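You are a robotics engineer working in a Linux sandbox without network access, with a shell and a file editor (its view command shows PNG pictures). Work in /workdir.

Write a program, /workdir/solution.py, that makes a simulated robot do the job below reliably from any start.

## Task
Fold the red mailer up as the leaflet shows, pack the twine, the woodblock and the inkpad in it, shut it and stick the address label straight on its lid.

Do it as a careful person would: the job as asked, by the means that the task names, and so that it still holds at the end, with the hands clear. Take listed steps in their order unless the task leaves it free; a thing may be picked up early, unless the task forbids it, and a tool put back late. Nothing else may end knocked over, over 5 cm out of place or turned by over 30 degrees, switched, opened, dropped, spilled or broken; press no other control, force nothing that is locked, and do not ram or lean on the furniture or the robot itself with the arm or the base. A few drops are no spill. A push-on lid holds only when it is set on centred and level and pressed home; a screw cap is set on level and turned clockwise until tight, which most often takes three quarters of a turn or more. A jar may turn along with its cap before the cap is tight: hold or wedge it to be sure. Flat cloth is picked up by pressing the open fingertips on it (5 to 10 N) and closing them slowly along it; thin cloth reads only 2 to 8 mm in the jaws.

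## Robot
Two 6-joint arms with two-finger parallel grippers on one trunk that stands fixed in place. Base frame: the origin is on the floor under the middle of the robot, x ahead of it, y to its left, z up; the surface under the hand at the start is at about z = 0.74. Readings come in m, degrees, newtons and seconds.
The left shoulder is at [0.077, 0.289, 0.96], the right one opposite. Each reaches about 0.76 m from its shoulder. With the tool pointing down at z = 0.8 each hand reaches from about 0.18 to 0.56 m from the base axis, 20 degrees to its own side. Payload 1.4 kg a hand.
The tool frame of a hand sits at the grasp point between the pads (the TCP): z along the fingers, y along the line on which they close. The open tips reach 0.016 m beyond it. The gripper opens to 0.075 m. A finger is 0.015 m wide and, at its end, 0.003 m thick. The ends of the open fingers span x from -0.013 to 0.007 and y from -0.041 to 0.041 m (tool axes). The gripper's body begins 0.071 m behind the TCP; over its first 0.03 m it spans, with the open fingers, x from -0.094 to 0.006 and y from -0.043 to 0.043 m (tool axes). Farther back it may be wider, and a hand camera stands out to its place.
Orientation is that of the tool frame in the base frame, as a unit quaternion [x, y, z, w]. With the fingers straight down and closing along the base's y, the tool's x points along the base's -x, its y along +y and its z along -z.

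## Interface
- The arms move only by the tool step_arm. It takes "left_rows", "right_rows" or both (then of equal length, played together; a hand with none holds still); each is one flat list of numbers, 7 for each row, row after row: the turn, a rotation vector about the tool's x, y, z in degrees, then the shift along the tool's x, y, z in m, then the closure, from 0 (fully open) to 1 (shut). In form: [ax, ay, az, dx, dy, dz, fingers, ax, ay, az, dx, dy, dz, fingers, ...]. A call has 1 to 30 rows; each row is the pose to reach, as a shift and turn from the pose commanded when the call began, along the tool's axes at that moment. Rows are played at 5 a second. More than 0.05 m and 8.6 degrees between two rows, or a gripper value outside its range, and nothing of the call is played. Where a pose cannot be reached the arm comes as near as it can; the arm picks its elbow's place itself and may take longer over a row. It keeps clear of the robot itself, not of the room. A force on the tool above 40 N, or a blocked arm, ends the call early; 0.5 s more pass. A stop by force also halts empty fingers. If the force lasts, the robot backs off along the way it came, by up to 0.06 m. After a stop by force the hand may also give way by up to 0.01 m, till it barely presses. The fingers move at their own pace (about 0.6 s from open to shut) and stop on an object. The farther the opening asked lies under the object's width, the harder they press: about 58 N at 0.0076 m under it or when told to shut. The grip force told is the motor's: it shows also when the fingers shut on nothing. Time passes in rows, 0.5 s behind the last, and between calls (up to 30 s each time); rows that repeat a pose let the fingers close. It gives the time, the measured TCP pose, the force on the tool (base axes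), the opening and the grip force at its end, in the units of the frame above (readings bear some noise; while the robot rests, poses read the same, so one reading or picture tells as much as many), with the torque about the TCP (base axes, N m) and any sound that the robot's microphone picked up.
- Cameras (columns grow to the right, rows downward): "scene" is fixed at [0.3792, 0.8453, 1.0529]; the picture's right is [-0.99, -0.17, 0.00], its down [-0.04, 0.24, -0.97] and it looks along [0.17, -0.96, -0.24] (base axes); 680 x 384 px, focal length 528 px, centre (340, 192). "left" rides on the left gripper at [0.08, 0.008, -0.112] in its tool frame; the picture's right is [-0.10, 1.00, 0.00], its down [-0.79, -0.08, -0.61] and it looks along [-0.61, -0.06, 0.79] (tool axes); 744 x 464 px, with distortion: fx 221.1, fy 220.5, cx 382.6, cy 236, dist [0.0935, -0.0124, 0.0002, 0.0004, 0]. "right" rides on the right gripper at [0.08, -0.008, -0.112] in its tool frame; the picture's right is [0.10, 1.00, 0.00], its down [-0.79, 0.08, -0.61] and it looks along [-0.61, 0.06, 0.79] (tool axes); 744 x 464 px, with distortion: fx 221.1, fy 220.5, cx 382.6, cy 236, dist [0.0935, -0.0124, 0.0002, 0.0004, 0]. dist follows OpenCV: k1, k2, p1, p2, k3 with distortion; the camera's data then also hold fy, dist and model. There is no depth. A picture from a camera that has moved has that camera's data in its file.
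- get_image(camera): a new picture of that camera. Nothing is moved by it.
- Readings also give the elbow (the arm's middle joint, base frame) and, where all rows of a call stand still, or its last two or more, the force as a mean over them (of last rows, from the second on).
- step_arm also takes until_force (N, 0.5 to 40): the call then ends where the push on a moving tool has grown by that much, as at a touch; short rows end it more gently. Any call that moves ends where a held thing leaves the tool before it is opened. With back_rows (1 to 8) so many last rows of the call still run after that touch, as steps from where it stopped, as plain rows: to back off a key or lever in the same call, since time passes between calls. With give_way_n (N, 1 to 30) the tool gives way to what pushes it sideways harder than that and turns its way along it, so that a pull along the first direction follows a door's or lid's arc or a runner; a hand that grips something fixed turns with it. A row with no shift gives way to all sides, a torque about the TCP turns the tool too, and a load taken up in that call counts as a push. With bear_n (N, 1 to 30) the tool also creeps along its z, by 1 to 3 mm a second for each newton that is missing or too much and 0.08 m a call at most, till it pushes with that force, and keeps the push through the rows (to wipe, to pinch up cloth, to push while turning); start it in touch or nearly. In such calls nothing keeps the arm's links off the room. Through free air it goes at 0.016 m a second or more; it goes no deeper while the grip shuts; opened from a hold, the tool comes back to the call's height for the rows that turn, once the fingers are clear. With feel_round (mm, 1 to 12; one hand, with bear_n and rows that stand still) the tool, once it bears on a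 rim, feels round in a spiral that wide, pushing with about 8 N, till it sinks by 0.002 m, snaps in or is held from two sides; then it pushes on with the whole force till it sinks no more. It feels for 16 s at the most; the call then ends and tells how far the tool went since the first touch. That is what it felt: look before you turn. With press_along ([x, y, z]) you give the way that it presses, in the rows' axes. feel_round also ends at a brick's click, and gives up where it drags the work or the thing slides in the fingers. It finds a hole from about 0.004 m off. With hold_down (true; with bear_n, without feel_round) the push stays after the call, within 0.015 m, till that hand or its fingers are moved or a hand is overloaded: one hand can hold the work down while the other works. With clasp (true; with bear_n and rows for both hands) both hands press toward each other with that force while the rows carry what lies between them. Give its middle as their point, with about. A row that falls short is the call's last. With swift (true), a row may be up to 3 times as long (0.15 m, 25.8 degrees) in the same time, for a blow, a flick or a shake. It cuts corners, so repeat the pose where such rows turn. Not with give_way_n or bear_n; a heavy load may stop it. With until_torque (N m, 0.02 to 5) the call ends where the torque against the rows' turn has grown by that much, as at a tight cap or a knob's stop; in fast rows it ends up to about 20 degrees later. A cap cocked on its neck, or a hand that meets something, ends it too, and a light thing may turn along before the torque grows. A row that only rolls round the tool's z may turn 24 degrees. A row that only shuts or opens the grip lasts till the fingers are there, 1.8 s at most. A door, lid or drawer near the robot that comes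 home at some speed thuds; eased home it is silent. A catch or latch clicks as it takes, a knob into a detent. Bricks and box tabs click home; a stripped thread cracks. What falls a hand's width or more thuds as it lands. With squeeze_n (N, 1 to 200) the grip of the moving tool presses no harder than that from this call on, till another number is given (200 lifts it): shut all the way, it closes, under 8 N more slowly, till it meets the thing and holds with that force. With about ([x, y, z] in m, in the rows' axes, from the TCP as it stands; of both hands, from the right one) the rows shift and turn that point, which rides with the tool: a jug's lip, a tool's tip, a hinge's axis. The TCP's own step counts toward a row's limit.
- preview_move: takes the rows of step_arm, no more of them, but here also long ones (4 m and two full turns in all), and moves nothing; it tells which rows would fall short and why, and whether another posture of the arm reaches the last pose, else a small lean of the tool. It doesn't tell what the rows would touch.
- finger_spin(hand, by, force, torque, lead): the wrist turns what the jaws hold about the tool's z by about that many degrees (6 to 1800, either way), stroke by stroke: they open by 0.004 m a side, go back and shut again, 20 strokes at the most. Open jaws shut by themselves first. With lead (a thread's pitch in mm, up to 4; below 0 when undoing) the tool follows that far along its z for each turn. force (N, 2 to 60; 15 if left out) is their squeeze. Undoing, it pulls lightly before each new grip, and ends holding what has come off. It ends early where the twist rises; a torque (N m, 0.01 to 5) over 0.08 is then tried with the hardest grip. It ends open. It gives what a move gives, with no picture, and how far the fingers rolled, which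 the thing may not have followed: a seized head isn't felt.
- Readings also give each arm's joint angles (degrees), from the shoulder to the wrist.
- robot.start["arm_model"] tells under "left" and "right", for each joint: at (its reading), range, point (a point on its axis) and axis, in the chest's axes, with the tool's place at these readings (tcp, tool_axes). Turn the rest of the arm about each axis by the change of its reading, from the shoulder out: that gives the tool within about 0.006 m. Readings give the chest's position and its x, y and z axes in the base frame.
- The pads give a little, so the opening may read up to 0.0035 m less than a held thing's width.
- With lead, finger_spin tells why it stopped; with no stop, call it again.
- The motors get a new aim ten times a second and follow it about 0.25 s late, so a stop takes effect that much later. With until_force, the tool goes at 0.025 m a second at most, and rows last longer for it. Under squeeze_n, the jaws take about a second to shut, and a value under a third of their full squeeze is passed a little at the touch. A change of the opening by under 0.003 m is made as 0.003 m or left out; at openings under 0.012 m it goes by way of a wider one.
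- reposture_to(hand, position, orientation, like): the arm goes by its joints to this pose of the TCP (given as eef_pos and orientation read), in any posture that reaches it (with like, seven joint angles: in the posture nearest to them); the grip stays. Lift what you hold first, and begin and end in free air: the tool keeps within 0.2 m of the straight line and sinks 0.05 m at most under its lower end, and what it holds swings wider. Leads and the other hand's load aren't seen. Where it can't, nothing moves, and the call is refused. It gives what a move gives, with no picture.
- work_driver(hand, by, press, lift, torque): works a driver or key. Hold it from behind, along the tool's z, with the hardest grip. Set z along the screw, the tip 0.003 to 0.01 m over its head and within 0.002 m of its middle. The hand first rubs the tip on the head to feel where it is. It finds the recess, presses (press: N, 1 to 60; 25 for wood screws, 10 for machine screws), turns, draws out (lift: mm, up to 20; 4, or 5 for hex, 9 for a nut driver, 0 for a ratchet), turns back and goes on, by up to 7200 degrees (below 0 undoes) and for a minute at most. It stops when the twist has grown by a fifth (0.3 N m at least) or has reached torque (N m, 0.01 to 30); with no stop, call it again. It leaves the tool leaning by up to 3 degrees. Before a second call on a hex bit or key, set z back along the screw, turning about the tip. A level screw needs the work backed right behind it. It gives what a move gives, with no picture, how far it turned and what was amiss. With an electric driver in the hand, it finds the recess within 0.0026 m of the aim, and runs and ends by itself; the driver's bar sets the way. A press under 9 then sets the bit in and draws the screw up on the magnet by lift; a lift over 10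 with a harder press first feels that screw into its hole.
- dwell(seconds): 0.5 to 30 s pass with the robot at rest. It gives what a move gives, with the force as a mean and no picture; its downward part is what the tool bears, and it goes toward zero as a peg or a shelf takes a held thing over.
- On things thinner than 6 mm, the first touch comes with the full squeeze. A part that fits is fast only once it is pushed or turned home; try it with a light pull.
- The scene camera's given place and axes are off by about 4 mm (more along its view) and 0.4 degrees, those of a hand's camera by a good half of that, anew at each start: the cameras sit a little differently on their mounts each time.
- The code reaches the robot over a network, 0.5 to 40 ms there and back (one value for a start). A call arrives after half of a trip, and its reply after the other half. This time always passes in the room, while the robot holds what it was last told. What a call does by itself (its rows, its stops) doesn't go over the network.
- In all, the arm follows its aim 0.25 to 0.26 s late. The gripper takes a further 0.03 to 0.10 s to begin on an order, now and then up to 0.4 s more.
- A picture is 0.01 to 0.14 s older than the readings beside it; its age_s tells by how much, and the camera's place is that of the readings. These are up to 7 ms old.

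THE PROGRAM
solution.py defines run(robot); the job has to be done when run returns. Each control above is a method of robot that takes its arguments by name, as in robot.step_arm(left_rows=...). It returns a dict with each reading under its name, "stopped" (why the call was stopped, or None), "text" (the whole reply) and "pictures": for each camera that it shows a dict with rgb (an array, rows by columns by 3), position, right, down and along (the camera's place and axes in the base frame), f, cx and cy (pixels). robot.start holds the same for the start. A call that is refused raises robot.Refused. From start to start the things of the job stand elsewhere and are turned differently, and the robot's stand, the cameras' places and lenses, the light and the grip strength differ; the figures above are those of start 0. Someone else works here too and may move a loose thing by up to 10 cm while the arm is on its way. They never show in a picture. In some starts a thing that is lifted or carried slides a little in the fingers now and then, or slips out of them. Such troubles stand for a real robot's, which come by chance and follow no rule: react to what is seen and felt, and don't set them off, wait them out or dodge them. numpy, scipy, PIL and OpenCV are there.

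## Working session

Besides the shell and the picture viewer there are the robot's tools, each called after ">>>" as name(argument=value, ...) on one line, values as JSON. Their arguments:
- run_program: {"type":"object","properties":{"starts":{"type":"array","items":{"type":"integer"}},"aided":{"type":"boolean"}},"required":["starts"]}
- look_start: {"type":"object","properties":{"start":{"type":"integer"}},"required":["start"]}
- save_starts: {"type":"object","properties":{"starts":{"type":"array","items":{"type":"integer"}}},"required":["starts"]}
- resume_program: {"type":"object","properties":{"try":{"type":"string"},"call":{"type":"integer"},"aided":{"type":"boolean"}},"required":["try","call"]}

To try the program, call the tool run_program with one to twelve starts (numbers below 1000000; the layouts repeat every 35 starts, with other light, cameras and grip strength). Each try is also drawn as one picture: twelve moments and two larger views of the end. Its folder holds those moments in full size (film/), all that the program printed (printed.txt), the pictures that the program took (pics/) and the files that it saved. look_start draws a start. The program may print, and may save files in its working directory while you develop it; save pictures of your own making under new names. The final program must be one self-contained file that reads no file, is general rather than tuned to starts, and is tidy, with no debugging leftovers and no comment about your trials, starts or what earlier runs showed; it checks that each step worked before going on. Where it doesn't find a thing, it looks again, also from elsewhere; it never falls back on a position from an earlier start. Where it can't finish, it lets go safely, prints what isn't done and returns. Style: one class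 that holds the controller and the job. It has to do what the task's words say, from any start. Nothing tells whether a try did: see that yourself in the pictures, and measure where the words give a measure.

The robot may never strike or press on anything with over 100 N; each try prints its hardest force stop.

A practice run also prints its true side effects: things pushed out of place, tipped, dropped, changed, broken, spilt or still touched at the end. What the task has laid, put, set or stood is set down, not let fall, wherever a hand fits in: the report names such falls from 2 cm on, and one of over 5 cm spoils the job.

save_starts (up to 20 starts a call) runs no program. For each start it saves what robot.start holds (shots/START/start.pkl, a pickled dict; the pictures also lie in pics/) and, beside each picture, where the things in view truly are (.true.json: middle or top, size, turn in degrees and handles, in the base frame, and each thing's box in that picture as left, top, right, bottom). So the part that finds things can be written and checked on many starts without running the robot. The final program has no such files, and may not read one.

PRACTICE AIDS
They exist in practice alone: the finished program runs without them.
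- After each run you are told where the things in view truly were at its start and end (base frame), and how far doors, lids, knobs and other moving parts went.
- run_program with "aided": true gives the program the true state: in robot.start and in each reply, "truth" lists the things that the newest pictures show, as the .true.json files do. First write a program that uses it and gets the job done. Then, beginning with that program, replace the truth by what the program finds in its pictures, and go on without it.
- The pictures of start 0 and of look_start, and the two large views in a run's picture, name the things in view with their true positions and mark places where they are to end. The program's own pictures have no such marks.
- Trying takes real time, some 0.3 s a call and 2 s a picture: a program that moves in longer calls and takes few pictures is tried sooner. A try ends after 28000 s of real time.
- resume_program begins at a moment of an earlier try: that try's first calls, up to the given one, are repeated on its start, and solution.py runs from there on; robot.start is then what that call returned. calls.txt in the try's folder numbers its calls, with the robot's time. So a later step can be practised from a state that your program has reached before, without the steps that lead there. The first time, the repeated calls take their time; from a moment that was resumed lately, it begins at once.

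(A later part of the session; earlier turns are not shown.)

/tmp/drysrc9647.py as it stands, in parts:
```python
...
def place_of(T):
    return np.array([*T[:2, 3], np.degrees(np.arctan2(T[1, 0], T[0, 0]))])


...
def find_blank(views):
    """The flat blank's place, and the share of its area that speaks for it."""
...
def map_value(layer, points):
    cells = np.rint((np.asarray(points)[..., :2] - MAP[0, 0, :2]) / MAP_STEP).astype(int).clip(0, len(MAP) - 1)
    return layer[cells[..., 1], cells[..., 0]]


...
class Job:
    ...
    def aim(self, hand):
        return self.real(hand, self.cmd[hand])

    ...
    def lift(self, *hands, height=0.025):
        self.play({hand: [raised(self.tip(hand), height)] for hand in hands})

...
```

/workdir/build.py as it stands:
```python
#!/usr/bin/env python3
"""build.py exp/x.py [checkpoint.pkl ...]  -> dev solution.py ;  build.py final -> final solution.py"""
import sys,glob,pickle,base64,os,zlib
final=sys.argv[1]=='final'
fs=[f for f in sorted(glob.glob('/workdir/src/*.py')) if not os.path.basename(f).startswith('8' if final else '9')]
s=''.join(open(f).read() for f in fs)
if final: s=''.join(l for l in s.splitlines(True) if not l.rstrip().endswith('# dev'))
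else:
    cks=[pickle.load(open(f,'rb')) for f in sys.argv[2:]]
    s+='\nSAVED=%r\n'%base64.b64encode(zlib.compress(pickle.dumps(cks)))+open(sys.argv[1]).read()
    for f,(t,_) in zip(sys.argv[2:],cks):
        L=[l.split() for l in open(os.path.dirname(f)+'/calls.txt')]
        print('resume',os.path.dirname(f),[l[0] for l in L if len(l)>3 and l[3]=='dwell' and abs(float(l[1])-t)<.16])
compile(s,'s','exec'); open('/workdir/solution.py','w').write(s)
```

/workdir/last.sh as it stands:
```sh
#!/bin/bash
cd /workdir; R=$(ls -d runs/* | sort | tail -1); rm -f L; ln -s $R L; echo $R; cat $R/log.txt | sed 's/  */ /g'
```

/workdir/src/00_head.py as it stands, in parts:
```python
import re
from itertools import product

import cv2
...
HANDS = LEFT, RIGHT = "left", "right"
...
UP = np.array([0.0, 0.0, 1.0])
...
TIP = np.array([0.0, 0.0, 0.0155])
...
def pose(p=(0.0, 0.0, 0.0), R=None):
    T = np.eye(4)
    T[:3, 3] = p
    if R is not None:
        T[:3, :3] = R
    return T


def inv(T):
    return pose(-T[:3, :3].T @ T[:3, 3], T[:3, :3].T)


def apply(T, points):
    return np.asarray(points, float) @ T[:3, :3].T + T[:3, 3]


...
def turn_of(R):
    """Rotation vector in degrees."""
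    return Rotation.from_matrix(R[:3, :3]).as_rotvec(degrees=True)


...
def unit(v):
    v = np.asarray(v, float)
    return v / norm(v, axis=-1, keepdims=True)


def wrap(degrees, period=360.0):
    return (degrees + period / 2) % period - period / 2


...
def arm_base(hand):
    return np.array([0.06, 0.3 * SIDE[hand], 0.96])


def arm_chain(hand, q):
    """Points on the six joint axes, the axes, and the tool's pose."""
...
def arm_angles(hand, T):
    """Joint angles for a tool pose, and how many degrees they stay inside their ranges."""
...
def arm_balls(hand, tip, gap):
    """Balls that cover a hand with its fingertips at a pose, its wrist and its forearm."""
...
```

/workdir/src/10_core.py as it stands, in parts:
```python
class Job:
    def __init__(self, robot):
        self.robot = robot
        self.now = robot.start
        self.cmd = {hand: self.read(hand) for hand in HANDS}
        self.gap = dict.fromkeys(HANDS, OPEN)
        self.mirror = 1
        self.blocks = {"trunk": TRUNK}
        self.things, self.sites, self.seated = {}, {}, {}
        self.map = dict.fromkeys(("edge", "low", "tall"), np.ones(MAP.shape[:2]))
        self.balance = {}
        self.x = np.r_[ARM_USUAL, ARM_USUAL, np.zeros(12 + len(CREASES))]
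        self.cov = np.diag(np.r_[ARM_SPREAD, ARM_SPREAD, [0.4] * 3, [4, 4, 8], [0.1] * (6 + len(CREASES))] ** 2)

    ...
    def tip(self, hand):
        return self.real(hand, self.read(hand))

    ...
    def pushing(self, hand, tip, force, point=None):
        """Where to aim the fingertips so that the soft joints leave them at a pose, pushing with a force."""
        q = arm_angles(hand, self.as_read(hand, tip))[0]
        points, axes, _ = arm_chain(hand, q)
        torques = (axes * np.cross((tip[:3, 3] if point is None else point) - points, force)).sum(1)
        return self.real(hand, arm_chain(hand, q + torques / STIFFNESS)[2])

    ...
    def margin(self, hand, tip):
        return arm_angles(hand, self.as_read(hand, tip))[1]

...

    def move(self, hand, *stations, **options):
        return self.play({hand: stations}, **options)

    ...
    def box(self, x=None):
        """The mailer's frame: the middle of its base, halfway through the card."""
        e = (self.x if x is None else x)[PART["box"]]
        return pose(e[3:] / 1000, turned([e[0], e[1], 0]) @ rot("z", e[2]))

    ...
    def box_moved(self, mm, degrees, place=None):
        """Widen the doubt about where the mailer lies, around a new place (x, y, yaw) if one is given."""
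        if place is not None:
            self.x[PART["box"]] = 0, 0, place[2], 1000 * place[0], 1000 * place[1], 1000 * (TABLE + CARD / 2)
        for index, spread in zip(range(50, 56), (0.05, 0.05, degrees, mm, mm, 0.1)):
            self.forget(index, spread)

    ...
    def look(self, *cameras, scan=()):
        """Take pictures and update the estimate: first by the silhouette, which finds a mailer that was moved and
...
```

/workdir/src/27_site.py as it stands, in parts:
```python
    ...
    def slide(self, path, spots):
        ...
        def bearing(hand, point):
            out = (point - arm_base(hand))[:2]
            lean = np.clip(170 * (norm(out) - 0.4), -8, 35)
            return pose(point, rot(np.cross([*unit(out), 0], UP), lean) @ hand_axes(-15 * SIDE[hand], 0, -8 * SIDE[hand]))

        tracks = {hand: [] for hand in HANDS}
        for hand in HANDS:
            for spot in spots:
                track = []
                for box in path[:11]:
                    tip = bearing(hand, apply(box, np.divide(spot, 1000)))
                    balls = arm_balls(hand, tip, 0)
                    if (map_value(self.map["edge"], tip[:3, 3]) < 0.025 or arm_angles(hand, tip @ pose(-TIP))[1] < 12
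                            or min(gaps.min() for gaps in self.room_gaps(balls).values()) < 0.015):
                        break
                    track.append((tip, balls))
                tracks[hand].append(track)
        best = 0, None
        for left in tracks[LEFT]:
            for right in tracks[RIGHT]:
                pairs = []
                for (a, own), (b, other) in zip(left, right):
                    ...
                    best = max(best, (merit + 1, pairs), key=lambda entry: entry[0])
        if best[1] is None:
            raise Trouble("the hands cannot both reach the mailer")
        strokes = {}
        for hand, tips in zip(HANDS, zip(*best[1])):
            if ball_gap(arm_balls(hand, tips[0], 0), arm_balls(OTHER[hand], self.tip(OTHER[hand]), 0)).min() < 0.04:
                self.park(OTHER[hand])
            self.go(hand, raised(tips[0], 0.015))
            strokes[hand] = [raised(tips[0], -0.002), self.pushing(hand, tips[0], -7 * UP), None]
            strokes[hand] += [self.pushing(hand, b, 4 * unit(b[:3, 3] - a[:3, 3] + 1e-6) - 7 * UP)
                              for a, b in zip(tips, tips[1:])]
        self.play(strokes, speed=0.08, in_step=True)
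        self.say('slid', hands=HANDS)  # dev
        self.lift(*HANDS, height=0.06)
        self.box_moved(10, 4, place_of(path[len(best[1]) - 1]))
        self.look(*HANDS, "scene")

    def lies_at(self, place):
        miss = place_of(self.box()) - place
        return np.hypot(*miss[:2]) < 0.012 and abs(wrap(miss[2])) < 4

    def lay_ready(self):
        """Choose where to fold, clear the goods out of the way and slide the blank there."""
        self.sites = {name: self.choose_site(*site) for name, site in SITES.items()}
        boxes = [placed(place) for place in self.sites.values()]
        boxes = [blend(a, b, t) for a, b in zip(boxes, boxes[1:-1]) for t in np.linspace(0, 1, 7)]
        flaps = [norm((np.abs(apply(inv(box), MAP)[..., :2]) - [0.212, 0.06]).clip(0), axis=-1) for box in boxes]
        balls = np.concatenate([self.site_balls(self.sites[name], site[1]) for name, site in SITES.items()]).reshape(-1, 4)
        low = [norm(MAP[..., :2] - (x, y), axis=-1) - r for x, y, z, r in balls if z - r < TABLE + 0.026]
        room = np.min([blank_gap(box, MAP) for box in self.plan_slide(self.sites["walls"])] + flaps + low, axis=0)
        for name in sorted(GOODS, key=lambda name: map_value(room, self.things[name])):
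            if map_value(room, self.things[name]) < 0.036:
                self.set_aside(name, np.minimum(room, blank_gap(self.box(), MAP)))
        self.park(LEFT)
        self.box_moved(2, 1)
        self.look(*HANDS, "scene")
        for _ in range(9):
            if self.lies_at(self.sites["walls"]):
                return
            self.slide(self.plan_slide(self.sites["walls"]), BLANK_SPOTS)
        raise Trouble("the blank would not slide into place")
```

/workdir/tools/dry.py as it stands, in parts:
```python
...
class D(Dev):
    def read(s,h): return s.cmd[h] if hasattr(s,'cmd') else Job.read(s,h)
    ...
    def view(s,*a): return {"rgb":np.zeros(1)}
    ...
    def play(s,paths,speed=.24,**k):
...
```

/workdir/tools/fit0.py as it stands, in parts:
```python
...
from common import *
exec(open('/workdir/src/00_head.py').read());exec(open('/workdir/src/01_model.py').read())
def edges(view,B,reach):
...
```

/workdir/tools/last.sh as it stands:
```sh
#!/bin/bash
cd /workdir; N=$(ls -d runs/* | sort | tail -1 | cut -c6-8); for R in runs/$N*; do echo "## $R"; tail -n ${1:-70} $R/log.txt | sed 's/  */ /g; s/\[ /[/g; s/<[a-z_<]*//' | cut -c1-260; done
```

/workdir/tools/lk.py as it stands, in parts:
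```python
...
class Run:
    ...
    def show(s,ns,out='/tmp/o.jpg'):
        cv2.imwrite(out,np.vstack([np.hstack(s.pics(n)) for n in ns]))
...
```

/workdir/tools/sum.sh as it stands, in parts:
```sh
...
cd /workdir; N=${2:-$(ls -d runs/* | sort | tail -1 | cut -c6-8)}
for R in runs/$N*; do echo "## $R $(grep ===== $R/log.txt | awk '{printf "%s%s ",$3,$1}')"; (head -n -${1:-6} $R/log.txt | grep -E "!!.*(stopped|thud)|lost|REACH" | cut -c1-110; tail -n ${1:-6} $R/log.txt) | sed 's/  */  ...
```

View /tmp/o.jpg

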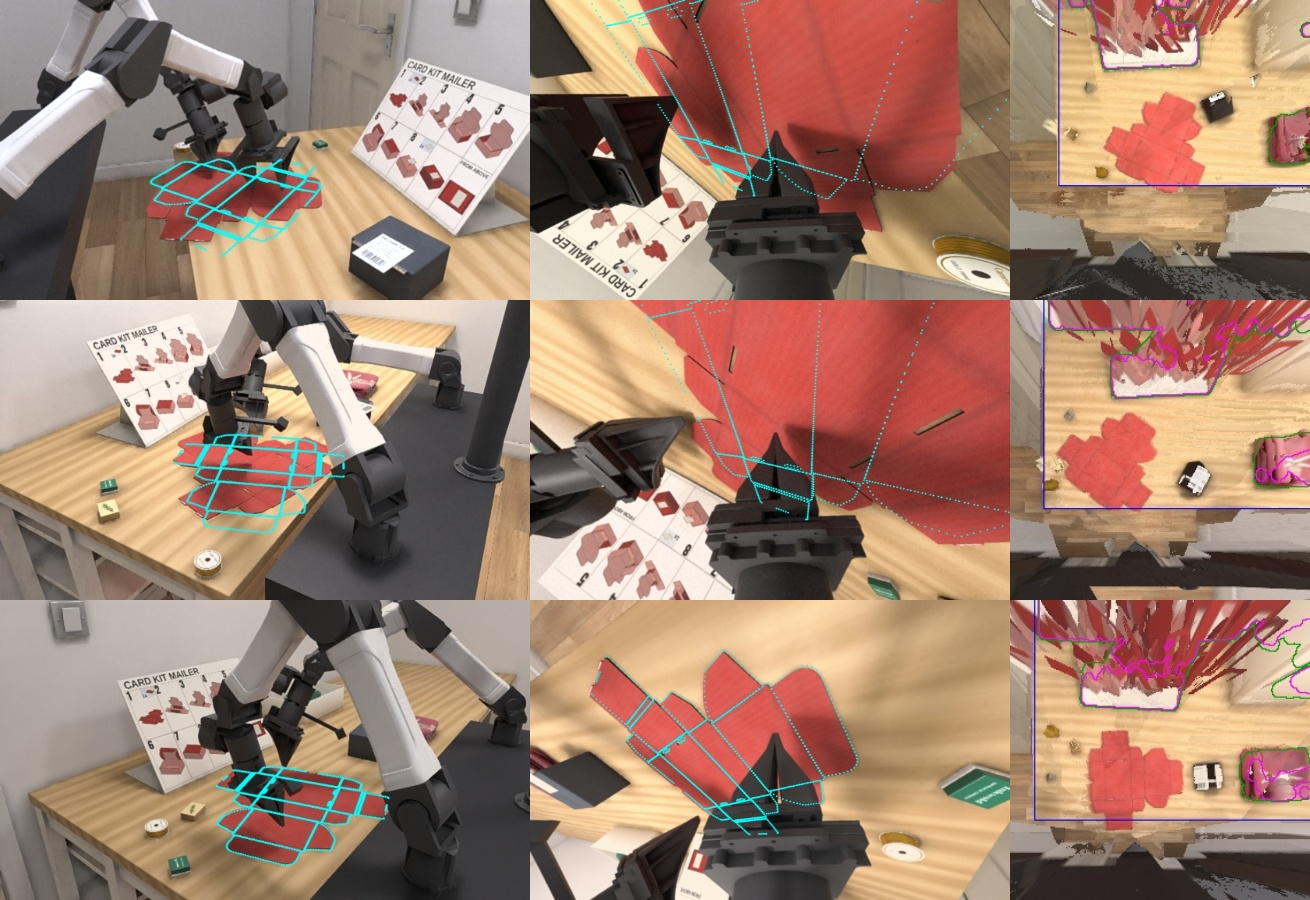

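```bash
cd /workdir; cat tools/lk.py; grep -n "def find_blank" -A32 src/03_things.py src/01_model.py | cut -d- -f3- | cut -c1-170; grep -n "def overlap" -A14 src/0*.py | cut -d- -f3-; python3 -c "
from tools.lk import *
R=Run('066_start24'); R.show([27,30])"
```

```text
"""from tools.lk import * ; R=Run('051_start25'); R.show([44,60])"""
import glob,sys,pickle,numpy as np,os
src=''.join(open(f).read() for f in sorted(glob.glob('/workdir/src/*.py')) if os.path.basename(f)[0]!='9')
exec(src,globals()); sys.stdout=_out
class _R: start=pickle.load(open('/workdir/shots/25/start.pkl','rb'))
class Run:
    loaded=()
    def __init__(s,name):
        s.dir=glob.glob('/workdir/runs/%s'%name)[0]; V,L=pickle.load(open(s.dir+'/looks.pkl','rb'))[:2]
        s.V={v['n']:v for v in V}; s.L={l['n'][0]:l for l in L}; s.j=Job(_R())
    def view(s,n,x=None):
        v=dict(s.V[n]); v['rgb']=cv2.imdecode(v['jpg'],1)[:,:,::-1].astype(np.float32)
        if x is not None: v['pose']=s.j.camera_pose(v,x)
        v['robot']=robot_mask(v['rgb']); v['slack']=np.full(6,.01) if v['camera']=='scene' else SLACK+.1*abs(v['lag'])
        v['straight']=straighten(v); return v
    def pics(s,n,x=None,sc=1):
        l=s.L[n]; x=l['x'] if x is None else x
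        return [draw_model(s.view(k,x),panel_frames(s.j.box(x),s.j.angles(x)),sc) for k in l['n'][:2]]
    def show(s,ns,out='/tmp/o.jpg'):
        cv2.imwrite(out,np.vstack([np.hstack(s.pics(n)) for n in ns]))
    def redo(s,n):
        l=s.L[n]; j=s.j; j.x,j.cov=l['x0'].copy(),l['cov0'].copy(); V={s.V[k]['camera']:s.view(k,j.x) for k in l['n']}
        j.view=lambda c:V[c]; j.look(*V,scan=l['scan']); return j
    def err(s,n,x):
        m=s.L[n]['T']['red mailer']; return (place_of(s.j.box(x))-[*m['centre'][:2],m['yaw']])*[1000,1000,1]
    def true(s,n): T=s.L[n]['T']; return {k:T['red mailer '+t]['now'] for k,t in TRUE_NAME.items() if 'red mailer '+t in T}
src/03_things.py:166:def find_blank(views):
    """The flat blank's place, and the share of its area that speaks for it."""
    step, reach = 0.006, 0.31
    grid = ground_grid((0.45, 0.0), 0.6, step, TABLE + CARD)
    evidence = np.mean([card_evidence(sample(view["rgb"], project(view, grid))) for view in views], 0)
    best = -1.0, None
    for yaw in range(-180, 180, 5):
        turn = rot("z", yaw)[:2, :2]
        card = stencil([(panel[3] @ turn.T, 1) for panel in PANELS.values()], reach, step, (0,))
        share = cv2.filter2D(evidence, -1, (2 * card - cv2.dilate(card, disc(5))) / card.sum(), borderType=0)
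        spot = np.unravel_index(share.argmax(), share.shape)
        if share[spot] > best[0]:
            best = float(share[spot]), np.array([*grid[spot][:2], yaw])
    return best

src/03_things.py:99:def overlap(view, frames):
    """The card evidence of a picture, summed over the model's silhouette."""
    evidence, focal, centre = view["straight"]
    mask = np.zeros(evidence[0].shape, np.uint8)
    seen = {name: inv(view["pose"]) @ frame for name, frame in frames.items()}
    faces = [(PANELS[name][3] @ T[:3, :2].T + T[:3, 3], T[:3, 2] @ T[:3, 3] > 0) for name, T in seen.items()]
    for corners, outside in sorted(faces, key=lambda face: (face[1], -norm(face[0].mean(0)))):
        ahead = corners[:, 2] > 0.01
        if not ahead.all():
            cuts = [a + (b - a) * (0.01 - a[2]) / (b[2] - a[2]) for a in corners[ahead] for b in corners[~ahead]]
            corners = np.array([*corners[ahead], *cuts])
        if len(corners):
            paint(mask, corners[:, :2] / corners[:, 2:] * focal + centre, 1 + int(outside))
    return float(evidence[0][mask == 1].sum() + evidence[1][mask == 2].sum())
```

View /tmp/o.jpg

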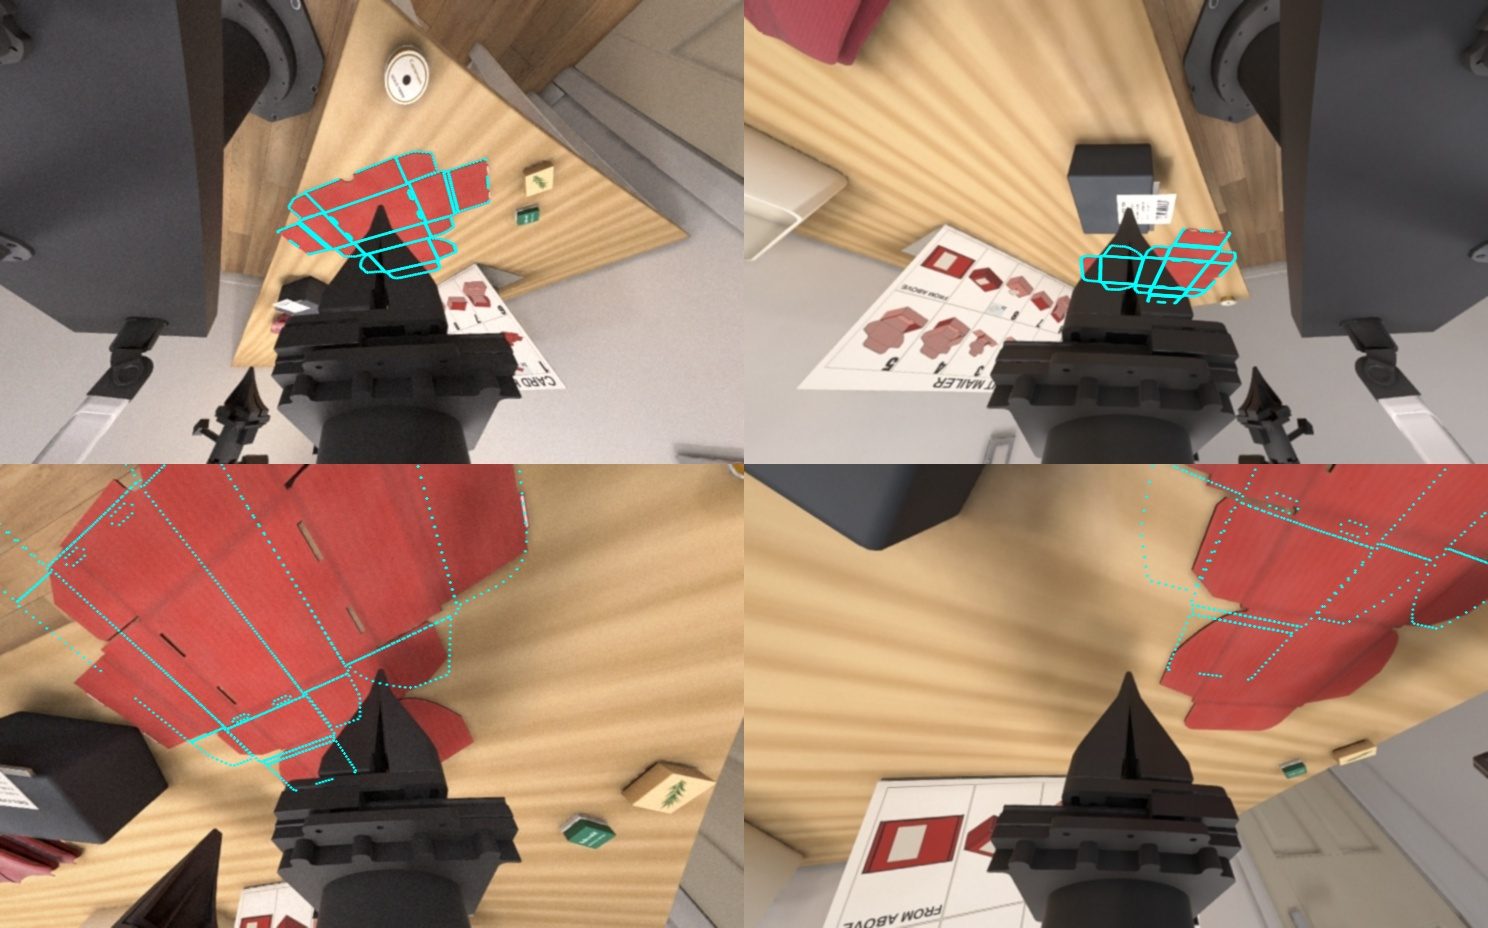

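```bash
cd /workdir; python3 - <<'E'
from tools.lk import *
np.set_printoptions(formatter={'float':lambda v:'%.1f'%v})
R=Run('066_start27')
for n in (27,30,33,36,42,48,54):
    for k in (n,n+1):
        v=R.V[k]; h=v['camera']
        print(k,h,'lag',v['lag'],'tip lag mm',1000*(apply(arm_chain(h,v['q']+v['lag'])[2],TIP)-apply(arm_chain(h,v['q'])[2],TIP)),end=' | ')
    print()
E
grep -h "slid" runs/06[06]_start*/log.txt | sed 's/  */ /g; s/\[ /[/g' | awk 'NR<=60' | cut -c1-125 | head -50
```

```text
27 left lag [0.1 0.0 -0.2 0.1 0.1 0.4] tip lag mm [0.1 -0.0 0.8] | 28 right lag [-0.0 0.2 -0.0 -0.3 -0.4 -0.3] tip lag mm [1.7 0.7 -0.5] | 
30 left lag [-0.0 -0.5 0.6 -0.4 0.1 0.1] tip lag mm [0.2 0.3 1.7] | 31 right lag [-0.1 0.2 -0.2 -0.1 -0.2 -0.2] tip lag mm [0.9 0.7 -0.4] | 
33 left lag [0.3 1.1 -3.2 5.6 2.0 -0.4] tip lag mm [-9.4 7.0 5.1] | 34 right lag [0.1 -0.5 0.4 0.1 -0.1 0.0] tip lag mm [-1.5 -0.2 2.2] | 
36 left lag [0.0 0.2 -2.7 5.9 3.0 -0.7] tip lag mm [-9.5 10.8 8.8] | 37 right lag [0.1 0.3 -1.2 1.1 0.5 0.0] tip lag mm [1.6 0.2 2.2] | 
42 left lag [-0.0 -0.9 -1.6 5.1 3.3 -0.3] tip lag mm [-9.1 10.8 15.1] | 43 right lag [-0.1 -0.5 -0.2 0.6 0.2 -0.1] tip lag mm [0.4 -1.5 3.8] | 
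48 left lag [0.4 -0.4 -1.9 4.9 3.3 -0.0] tip lag mm [-8.5 8.1 12.4] | 49 right lag [0.1 0.2 -0.9 0.9 0.2 0.2] tip lag mm [0.8 0.4 2.3] | 
54 left lag [0.0 -0.9 -1.8 5.5 3.1 -0.4] tip lag mm [-7.8 10.6 13.1] | 55 right lag [0.1 -0.3 0.1 0.1 0.3 -0.1] tip lag mm [-0.1 -0.1 1.6] | 
[122] slid: |box [469 -87 -28 0] |l [-297 195 0] F[5 1 -3] g0.0/31 |r [-108 -79 0] F[-3 -7 6] g0.0/42
[131] slid: |box [466 -70 -21 0] |l [-254 221 0] F[3 0 -3] g0.0/30 |r [-104 -74 1] F[-0 -1 4] g0.0/42
[139] slid: |box [460 -57 -15 0] |l [-213 239 1] F[3 0 -1] g0.0/31 |r [-106 -72 1] F[-3 -3 3] g0.0/42
[147] slid: |box [452 -40 -7 0] |l [-181 245 0] F[4 0 -2] g0.0/30 |r [-105 -78 0] F[-3 -4 6] g0.0/43
[155] slid: |box [438 -19 4 0] |l [-129 254 1] F[4 -1 2] g0.0/30 |r [-50 -67 0] F[1 -1 3] g0.0/42
[155] slid: |box [434 43 52 0] |l [262 167 -1] F[-2 3 3] g0.0/38 |r [-3 143 2] F[-1 -5 8] g0.0/41
[156] look#32 slide<lay_ready<chain< err [-25 -12 -8] 
[164] slid: |box [453 28 17 0] |l [148 -18 2] F[-2 8 8] g0.0/38 |r [-124 -13 1] F[1 -3 6] g0.0/41
[171] slid: |box [437 29 8 0] |l [72 240 1] F[-4 2 5] g0.0/38 |r [-138 -54 1] F[4 -2 9] g0.0/42
[146] slid: |box [414 21 -4 0] |l [-237 14 1] F[-4 -4 5] g0.0/26 |r [-13 189 2] F[4 -9 11] g0.0/39
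[154] slid: |box [425 31 10 0] |l [-131 159 1] F[4 1 -1] g0.0/27 |r [80 -60 2] F[-1 -3 5] g0.0/39
[143] slid: |box [454 -57 46 0] |l [46 -227 3] F[5 3 6] g0.0/45 |r [155 61 3] F[-1 0 3] g0.0/39
[144] look#32 slide<lay_ready<chain< err [-8 -1 0] 
[154] slid: |box [436 -28 10 0] |l [205 104 1] F[-4 4 5] g0.0/45 |r [-127 42 2] F[2 -3 5] g0.0/39
[155] look#35 slide<lay_ready<chain< err [-8 -0 -0] 
 !![782] stopped in row 17 (right hand): the force on the tool passed its limit at 40 N ; slide<stick_label<chai
[782] slid: lid 57 tuck 59 Rwing -9 |box [407 -26 -102 0] |l [-90 -71 59] F[-0 -0 0] g0.0/44 |r [62 55 60] F[-0 3 5] g0.0/0
[783] look#148 slide<stick_label<chai err [-9 -5 1] tuck 89/59 Rwing 78/-9
[792] slid: lid 86 tuck 50 Rwing -24 |box [459 -16 -107 0] |l [-138 4 52] F[-0 2 1] g0.0/44 |r [48 52 60] F[1 -1 13] g0.0/0
[793] look#151 slide<stick_label<chai err [-8 -0 1] tuck 85/59 Rwing 76/-10
[800] slid: lid 85 |box [449 -2 -67 0] |l [-47 -98 58] F[-2 4 6] g0.0/44 |r [22 68 61] F[5 -4 7] g0.0/0
[801] look#154 slide<stick_label<chai err [-8 -2 0] tuck 84/59 Rwing 77/-10
[146] slid: |box [444 -20 46 0] |l [-73 -171 4] F[4 1 10] g0.0/35 |r [-30 126 2] F[-4 -0 7] g0.0/38
[147] look#35 slide<lay_ready<chain< err [-11 -5 -1] 
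[156] slid: |box [432 -18 20 0] |l [139 105 2] F[1 -2 5] g0.0/34 |r [-93 -34 2] F[1 -3 8] g0.0/38
[157] look#38 slide<lay_ready<chain< err [-9 -4 -0] 
[163] slid: |box [435 -23 8 0] |l [138 149 2] F[-6 4 7] g0.0/35 |r [-119 -59 2] F[4 -3 9] g0.0/38
[164] look#41 slide<lay_ready<chain< err [-10 -5 -0] 
[110] slid: |box [450 -59 17 0] |l [236 349 -2] F[-5 -0 4] g0.0/39 |r [7 204 2] F[-1 -1 6] g0.0/35
[116] slid: |box [447 -35 6 0] |l [118 254 0] F[0 -2 6] g0.0/39 |r [-43 41 1] F[-4 -3 6] g0.0/35
[123] slid: |box [448 -31 3 0] |l [-26 179 0] F[-5 0 4] g0.0/39 |r [-58 -77 1] F[-1 -2 5] g0.0/35
[145] slid: |box [409 -45 -52 0] |l [19 -183 1] F[-4 3 7] g0.0/33 |r [-36 48 2] F[-1 3 10] g0.0/37
[157] slid: |box [391 4 -7 0] |l [-221 89 1] F[4 2 6] g0.0/33 |r [47 31 2] F[0 -9 8] g0.0/37
[165] slid: |box [406 15 4 0] |l [5 268 0] F[1 0 6] g0.0/33 |r [-12 -79 1] F[-5 -3 5] g0.0/37
[108] slid: |box [403 15 1 0] |l [-285 77 2] F[-0 0 1] g0.0/38 |r [-48 264 3] F[5 -8 11] g0.0/40
[116] slid: |box [413 29 11 0] |l [-119 174 2] F[4 -0 3] g0.0/39 |r [131 -45 2] F[2 -2 10] g0.0/41
[117] look#31 slide<lay_ready<chain< err [-7 -1 -0] 
[116] slid: |box [407 21 -3 0] |l [-240 1 1] F[-3 -4 5] g0.0/29 |r [-14 181 3] F[1 -1 9] g0.0/39
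[125] slid: |box [419 27 9 0] |l [66 207 0] F[6 -3 7] g0.0/30 |r [-102 -21 0] F[-3 1 5] g0.0/38
[167] slid: |box [413 -88 -7 0] |l [-310 -49 1] F[1 5 9] g0.0/43 |r [-167 187 2] F[3 1 10] g0.0/41
[174] slid: |box [418 -66 3 0] |l [-131 182 1] F[5 -1 7] g0.0/42 |r [73 -42 1] F[3 -0 5] g0.0/41
[138] slid: |box [311 37 -81 0] |l [25 -39 2] F[-6 1 6] g0.0/44 |r [153 220 -3] F[18 -7 24] g0.0/40
[139] look#30 slide<lay_ready<chain< err [-19 -60 87] 
[148] slid: |box [428 45 -79 0] |l [190 240 -0] F[4 3 4] g0.0/43 |r [326 -6 2] F[-5 1 8] g0.0/40
[149] look#33 slide<lay_ready<chain< err [37 -12 121] 
[158] slid: |box [410 34 -104 0] |l [127 92 2] F[-1 11 10] g0.0/44 |r [-150 54 0] F[5 2 7] g0.0/40
[159] look#36 slide<lay_ready<chain< err [36 -61 108] 
[164] slid: |box [395 40 -103 0] |l [25 259 1] F[6 -1 9] g0.0/43 |r [-136 8 1] F[-1 -4 7] g0.0/40
[165] look#39 slide<lay_ready<chain< err [34 -62 107] 
[135] slid: |box [405 45 5 0] |l [-75 -112 2] F[-4 1 5] g0.0/30 |r [130 62 2] F[2 -8 8] g0.0/39
```

```bash
cd /workdir; python3 - <<'E'
from tools.lk import *
import time
for name,ns in (('066_start8',(28,)),('066_start24',(30,)),('066_start27',(30,33)),('066_start9',(None,)),('066_start10',(None,)),('066_start20',(None,))):
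    R=Run(name)
    if ns[0] is None: ns=[n for n,l in R.L.items() if l['where'].startswith('slide')]
    for n in ns:
        l=R.L[n]; V=[R.view(k,l['x0']) for k in l['n']]; t=time.time(); s,p=find_blank(V); m=l['T']['red mailer']
        print(name,n,'%.2f'%s,(p-[*m['centre'][:2],m['yaw']])*[1000,1000,1],'%.1fs'%(time.time()-t))
E
grep -n "" runs/066_start27/calls.txt | awk -F'[ :]+' '$0~/14[45]\./' | cut -c1-120
cat > exp/t1.py <<'E'
def experiment(j):
    np.set_printoptions(formatter={'float':lambda v:'%.1f'%v})
    for h in HANDS:
        T=j.read(h)
        j.now=j.robot.reposture_to(hand=h,position=list(j.now[h+'_eef_pos']),orientation=list(j.now[h+'_orientation']),like=list(j.now[h+'_joint angles']))
        j.cmd[h]=T; print(h,j.now['time_s'],'moved',1000*(j.read(h)-T)[:3,3],turn_of(inv(T)@j.read(h)))
    j.lift(*HANDS,height=.06)
    for d in ([0,0,.03],[0,0,-.03],[.03,0,0],[-.03,0,0],[0,.03,0],[0,-.03,0]):
        j.play({h:[pose(d)@j.aim(h),None] for h in HANDS})
        print(*[(arm_angles(h,j.cmd[h])[0]-arm_angles(h,j.read(h))[0]) for h in HANDS])
E
python3 build.py exp/t1.py runs/066_start27/ck_01.pkl
```

```text
066_start8 28 0.90 [-2 -3 0] 0.2s
066_start24 30 0.86 [-5 -1 1] 0.2s
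066_start27 30 0.81 [-8 1 -3] 0.2s
066_start27 33 0.77 [-6 3 1] 0.2s
066_start9 28 0.85 [-12 -1 -2] 0.2s
066_start9 31 0.96 [-12 1 -2] 0.2s
066_start9 34 1.02 [-4 4 1] 0.2s
066_start9 37 1.05 [-7 1 2] 0.2s
066_start9 40 1.03 [-3 2 2] 0.2s
066_start9 43 1.06 [-13 2 -1] 0.2s
066_start9 46 1.07 [-10 -1 1] 0.2s
066_start10 32 0.85 [5 -9 2] 0.2s
066_start10 35 0.96 [4 -5 1] 0.2s
066_start10 38 1.03 [2 -3 0] 0.2s
066_start20 33 0.90 [0 -3 2] 0.2s
066_start20 36 0.99 [3 -1 2] 0.2s
82:82 144.9 s step_arm
83:83 145.9 s step_arm
84:84 145.9 s get_image
85:85 145.9 s get_image
resume runs/066_start27 ['40']
```

>>> resume_program(try="066_start27", call=82, aided=true)

```text
start 27: the program ran to its end; ended at 153 s after 12 calls; force stops 1, the hardest at 42 N; side effects: none; picture: runs/067_start27/film.png
truly, at the start (base frame, m): red mailer middle [0.377, 0.084, 0.741], turned -177.0 degrees; twine middle [0.581, 0.359, 0.749], turned -31.0 degrees; red mailer inside top [0.377, 0.08, 0.743], turned -177.0 degrees; woodblock middle [0.512, 0.267, 0.749], turned 25.0 degrees; inkpad middle [0.385, 0.373, 0.749], turned 90.0 degrees; address label middle [0.349, -0.31, 0.815], turned -83.0 degrees; red mailer right lid wing middle [0.288, -0.091, 0.741], turned to 0.0 degrees (shut 90.0, open 0.0); red mailer right back ear middle [0.272, -0.006, 0.741], turned to 0.0 degrees (shut 90.0, open 0.0); red mailer lid middle [0.386, -0.085, 0.741], turned to -0.0 degrees (shut 90.0, open 0.0); red mailer back wall middle [0.382, -0.001, 0.741], turned to -0.0 degrees (shut 90.0, open 0.0); red mailer right outer wall middle [0.26, 0.078, 0.741], turned to -0.0 degrees (shut 90.0, open 0.0); red mailer right wall top middle [0.227, 0.076, 0.741],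 turned to -0.0 degrees (shut 90.0, open 0.0); red mailer right inner wall middle [0.196, 0.075, 0.741], turned to -0.0 degrees (shut 90.0, open 0.0); red mailer tuck flap middle [0.39, -0.165, 0.741], turned to -0.0 degrees (shut 90.0, open 0.0); red mailer right front ear middle [0.263, 0.163, 0.741], turned to -0.0 degrees (shut 90.0, open 0.0); red mailer left lid wing middle [0.484, -0.081, 0.741], turned to 0.0 degrees (shut 90.0, open 0.0)
truly, at the end (base frame, m): red mailer middle [0.384, 0.063, 0.742], turned 84.0 degrees; twine middle [0.581, 0.359, 0.749], turned -31.0 degrees; red mailer inside top [0.38, 0.063, 0.743], turned 84.0 degrees; woodblock middle [0.562, 0.267, 0.749], turned -90.0 degrees; inkpad middle [0.451, 0.41, 0.749], turned -30.0 degrees; address label middle [0.349, -0.31, 0.815], turned -83.0 degrees; red mailer left outer wall middle [0.371, -0.054, 0.742], turned to 0.0 degrees (shut 90.0, open 0.0); red mailer left wall top middle [0.368, -0.086, 0.742], turned to 0.2 degrees (shut 90.0, open 0.0); red mailer right front ear middle [0.48, 0.163, 0.742], turned to 0.1 degrees (shut 90.0, open 0.0); red mailer left back ear middle [0.289, -0.037, 0.742], turned to 0.2 degrees (shut 90.0, open 0.0); red mailer left inner wall middle [0.364, -0.118, 0.742], turned to 0.0 degrees (shut 90.0, open 0.0); red mailer left front ear middle [0.456, -0.055, 0.742], turned to 0.2 degrees (shut 90.0, open 0.0); red mailer right wall top middle [0.4, 0.212, 0.741], turned to -0.0 degrees (shut 90.0, open 0.0); red mailer right outer wall middle [0.397, 0.18, 0.742], turned to -0.0 degrees (shut 90.0, open 0.0); red mailer right inner wall middle [0.404, 0.243, 0.742], turned to 0.1 degrees (shut 90.0, open 0.0); red mailer back wall middle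 [0.299, 0.072, 0.742], turned to 0.0 degrees (shut 90.0, open 0.0)
truly, parts that move: red mailer right lid wing turns from 90 (shut) to 0 (open) degrees: 0 at the start, 0 to 0.1 on the way, 0.1 at the end; red mailer right back ear turns from 90 (shut) to 0 (open) degrees: 0 at the start, 0 to 0.2 on the way, 0.2 at the end; red mailer lid turns from 90 (shut) to 0 (open) degrees: -0 at the start, -0 to -0 on the way, 0 at the end; red mailer back wall turns from 90 (shut) to 0 (open) degrees: -0 at the start, -0 to -0 on the way, 0 at the end; red mailer right outer wall turns from 90 (shut) to 0 (open) degrees: -0 at the start, -0 to -0 on the way, -0 at the end; red mailer right wall top turns from 90 (shut) to 0 (open) degrees: -0 at the start, -0 to -0 on the way, -0 at the end; red mailer right inner wall turns from 90 (shut) to 0 (open) degrees: -0 at the start, -0 to 0.1 on the way, 0.1 at the end; red mailer tuck flap turns from 90 (shut) to 0 (open) degrees: -0 at the start, -0 to 0.1 on the way, 0.1 at the end
```

```bash
cd /workdir; bash tools/last.sh 14 | cut -c1-250
```

```text
## runs/067_start27
left 145.7 moved [-0.6 1.0 0.4] [-0.1 0.1 -0.2]
right 146.4 moved [0.0 -0.2 0.2] [0.1 0.0 0.0]
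[0.0 0.3 -0.8 0.5 0.0 0.0] [0.2 -0.1 0.2 -0.0 0.1 0.1]
[-0.1 0.1 -0.1 0.2 -0.0 -0.1] [0.2 0.0 0.1 0.1 0.1 0.1]
[-0.2 -0.5 1.1 -0.2 -0.0 -0.3] [0.1 0.4 -0.7 0.5 0.1 -0.0]
[-0.1 -0.4 0.1 0.1 -0.1 -0.0] [0.2 -0.1 -0.2 0.0 0.1 0.4]
[-0.1 -0.2 -0.1 0.2 -0.0 -0.3] [0.1 -0.0 0.0 0.1 0.0 0.2]
[-0.2 -0.1 0.2 0.2 0.2 -0.1] [0.0 -0.3 0.1 0.0 0.1 -0.1]
[153] END real 8: |box [384.0 63.0 84.0 0.0] 
 rel twi [315.0 -165.0 9.0] -115 t0 woo [221.5 -155.7 9.0] -174 t0 ink [352.1 -30.4 9.0] -114 t0 add [-374.6 -4.2 75.0] -167 t0
```

```bash
cd /workdir; python3 - <<'E'
p='src/10_core.py'; s=open(p).read()
s=s.replace("""                self.cmd = {hand: self.read(hand) for hand in HANDS}
                row = re.search""","""                self.reset_aims()
                row = re.search""")
s=s.replace("""    def move(self, hand""","""    def reset_aims(self):
        \"\"\"After a stop, aim each arm at where it has come to rest, so that its aim is known again.\"\"\"
        for hand in HANDS:
            self.cmd[hand] = self.read(hand)
            position, orientation, like = (list(self.now[f"{hand}_{key}"]) for key in ("eef_pos", "orientation", "joint angles"))
            with suppress(self.robot.Refused):
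                reply = self.robot.reposture_to(hand=hand, position=position, orientation=orientation, like=like)
                self.now = dict(reply, text=self.now["text"] + reply["text"])

    def move(self, hand""")
open(p,'w').write(s)
p='src/00_head.py'; s=open(p).read()
s=s.replace("import re\n","import re\nfrom contextlib import suppress\n",1)
open(p,'w').write(s)
p='src/27_site.py'; s=open(p).read()
s=s.replace("lean = np.clip(170 * (norm(out) - 0.4), -8, 35)","lean = np.interp(norm(out), (0.25, 0.34, 0.49, 0.6), (-3, 9, 11, 36))")
s=s.replace("for box in path[:11]:","for box in path[:8]:")
s=s.replace("""                    balls = arm_balls(hand, tip, 0)
                    if (map_value(self.map["edge"], tip[:3, 3]) < 0.025 or arm_angles(hand, tip @ pose(-TIP))[1] < 12
""","""                    balls, out = arm_balls(hand, tip, 0), (tip[:3, 3] - arm_base(hand))[:2]
                    digs_in = track and norm(out) > 0.515 and unit(out) @ unit((tip - track[-1][0])[:2, 3] + 1e-6) > 0.3
                    if (digs_in or map_value(self.map["edge"], tip[:3, 3]) < 0.025 or self.margin(hand, tip) < 10
""")
s=s.replace("self.pushing(hand, tips[0], -7 * UP)","self.pushing(hand, tips[0], -9 * UP)").replace("4 * unit(b[:3, 3] - a[:3, 3] + 1e-6) - 7 * UP","5 * unit(b[:3, 3] - a[:3, 3] + 1e-6) - 9 * UP")
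s=s.replace("""        self.box_moved(10, 4, place_of(path[len(best[1]) - 1]))
        self.look(*HANDS, "scene")
""","""        self.box_moved(10, 4, place_of(path[len(best[1]) - 1]))
        self.look_anew()

    def look_anew(self):
        \"\"\"Look with all cameras; a blank that is still flat is sought all over the table.\"\"\"
        if not self.seated:
            share, place = find_blank([self.view(camera) for camera in (*HANDS, "scene")])
            self.box_moved(8, 4, place if share > 0.5 else None)
        self.look(*HANDS, "scene")
""")
s=s.replace("""    def lies_at(self, place):
        miss = place_of(self.box()) - place
        return np.hypot(*miss[:2]) < 0.012 and abs(wrap(miss[2])) < 4""","""    def lies_at(self, place, slack=1.0):
        miss = place_of(self.box()) - place
        return np.hypot(*miss[:2]) < 0.012 * slack and abs(wrap(miss[2])) < 4 * slack""")
s=s.replace("""        self.box_moved(2, 1)
        self.look(*HANDS, "scene")
        for _ in range(9):
            if self.lies_at(self.sites["walls"]):""","""        self.look_anew()
        for attempt in range(14):
            if self.lies_at(self.sites["walls"], max(1, attempt / 7)):""")
open(p,'w').write(s)
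E
f(){ sed 's/  */ /g; s/\[ /[/g; s/<[a-z_<]*//' | cut -c1-150; }
echo "#9"; sed -n '/===== 7 /,$p' runs/066_start9/log.txt | f | head -9; echo "#19"; sed -n '/===== 8 /,$p' runs/066_start19/log.txt | f | head -14; echo "#26"; sed -n '/===== 7 /,$p' runs/066_start26/log.txt | f | grep -v aside| head -18;  echo "#4"; sed -n '/===== 11 /,$p' runs/066_start4/log.txt | f | head -11; echo "#2";  sed -n '/===== 12 /,$p' runs/066_start2/log.txt | f | head -6; echo "#20";  sed -n '/===== 12 /,$p' runs/066_start20/log.txt | f | head -9; echo "#10";  sed -n '/===== 9 /,$p' runs/066_start10/log.txt | f | sed -n '7,12p'
```

```text
#9
[468] ===== 7 pack the twine real 758
[477] seen twine 0.91 [721 190] err [-12 2] 0 z749 tilt0
[477] look#101 pack err [-9 0 1] 
[477] pack twine ease -0.001 0 45
[480] seen twine 0.91 [722 194] err [-11 6] 0 z749 tilt0
[480] aside twine [500 185] room 0.052 ease -0.001 0 45 -90
[480] drag twine 0.017
[494] seen twine 0.91 [723 181] err [-13 4] 0 z749 tilt0
[497] seen twine 0.93 [725 183] err [-11 6] 0 z749 tilt0
#19
[494] ===== 8 pack the woodblock real 820
[498] seen woodblock 0.78 [212 259] err [-5 -1] 0 z749 tilt0
[498] pack woodblock ease -0.040 180 26
[501] seen woodblock 0.77 [212 259] err [-5 -1] 0 z749 tilt0
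[501] aside woodblock [330 225] room 0.077 ease -0.027 180 6 60
[501] drag woodblock 0.018
[515] seen woodblock 0.84 [206 254] err [-6 1] 0 z749 tilt0
[518] seen woodblock 0.87 [206 253] err [-6 -0] -1 z749 tilt0
[518] aside woodblock [330 225] room 0.077 ease -0.027 180 6 60
[518] drag woodblock 0.010
[531] seen woodblock 0.46 [216 240] err [6 -7] 0 z749 tilt0
[535] seen woodblock 0.80 [441 -44] err [231 -291] -90 z749 tilt0
[535] seen woodblock 0.50 [553 78] err [343 -169] 69 z749 tilt0
[538] seen woodblock 0.34 [581 167] err [371 -80] -1 z749 tilt0
#26
[455] ===== 7 pack the twine real 733
[461] seen twine 0.81 [219 313] err [-2 2] 0 z749 tilt0
[461] pack twine ease -0.015 100 34
[464] seen twine 0.81 [219 313] err [-2 2] 0 z749 tilt0
[464] drag twine 0.020
[478] seen twine 0.82 [219 319] err [-2 -2] 0 z749 tilt0
[481] seen twine 0.80 [219 321] err [-2 -0] 0 z749 tilt0
[481] drag twine 0.020
[494] seen twine 0.80 [217 328] err [-3 -1] 0 z749 tilt0
[496] seen twine 0.80 [217 329] err [-3 0] 0 z749 tilt0
[496] drag twine 0.019
[510] seen twine 0.81 [220 335] err [-2 -1] 0 z749 tilt0
[512] seen twine 0.80 [219 336] err [-3 -0] 0 z749 tilt0
[512] drag twine 0.021
[526] seen twine 0.81 [221 342] err [-2 -0] 0 z749 tilt0
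[528] seen twine 0.80 [220 342] err [-3 0] 0 z749 tilt0
[528] drag twine 0.021
[541] seen twine 0.81 [221 348] err [-2 -1] 0 z749 tilt0
#4
[605] ===== 11 shut the lid real 924
[605] grip [-57 -2 68] [-2 2 1]
[611] over: lid 55 tuck 116 |box [444 -10 -94 1] |l [-58 1 93] F[0 6 3] g4.2/53 |r [1 -30 86] F[3 -7 -0] g0.0/41
[613] tuck: tuck 110 |l [-59 2 93] F[1 2 -0] g4.2/53 |r [1 -34 85] F[5 -4 2] g0.0/41
[614] lower: lid 63 tuck 107 |l [-59 -2 84] F[0 2 4] g4.2/53 |r [-2 -39 70] F[-0 -2 3] g0.0/40
[614] lower: lid 69 tuck 103 |l [-60 -4 77] F[0 3 3] g4.2/53 |r [-1 -41 61] F[0 -1 1] g0.0/41
[615] lower: lid 74 tuck 101 |l [-59 -5 71] F[0 1 3] g4.2/53 |r [-1 -42 53] F[0 -1 1] g0.0/40
[616] off: 
[625] out: lid 68 tuck 103 Lwing 153 |box [428 44 -91 0] 
[634] pressed: lid 80 tuck 97 Ltop 83 Linner 96 Lwing 172 |box [431 48 -92 2] |r [18 -35 69] F[5 -2 25] g0.0/41
[636] look#128 tuck_in err [-0 -3 -0] lid 71/72 tuck 90/102 Lwing 98/149
#2
[689] ===== 12 stick the label on real 1035
[698] seen label 0.70 [486 -292] err [2 -3] 0 z815 tilt0
[700] seen label 0.72 [486 -292] err [2 -3] 0 z815 tilt0
[710] seen label 0.60 [328 -256] err [-156 34] 177 z815 tilt0
[713] seen label 0.56 [308 -185] err [-178 105] -165 z815 tilt0
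[717] seen label 0.55 [129 -659] err [-356 -369] -30 z815 tilt0
#20
[659] ===== 12 stick the label on real 967
[670] seen label 0.74 [236 -465] err [-1 0] -1 z815 tilt0
[670] label plan (np.float64(-0.004330886323470132), (90, 0, -10, 38), array([0, -0, -94]))
[678] seen label 0.58 [210 -418] err [-26 47] 179 z815 tilt0
[683] seen label 0.78 [236 -463] err [-1 2] -1 z815 tilt0
[689] seen label 0.58 [210 -418] err [-26 47] 179 z815 tilt0
[694] seen label 0.73 [236 -463] err [-1 2] -1 z815 tilt0
[700] seen label 0.58 [210 -417] err [-26 48] 179 z815 tilt0
[705] seen label 0.69 [236 -463] err [-1 2] -1 z815 tilt0
#10
[583] down: |l [24 -22 6] F[-2 -3 8] g33.0/57
[588] seen inkpad 0.68 [389 -32] err [3 -2] 1 z752 tilt0
[590] seen inkpad 0.69 [388 -34] err [2 -4] 1 z752 tilt0
[592] seen inkpad 0.72 [393 -33] err [7 -3] 1 z752 tilt0
[595] seen inkpad 0.70 [388 -35] err [2 -5] 1 z752 tilt0
[597] seen inkpad 0.19 [488 31] err [102 61] -15 z752 tilt0
```

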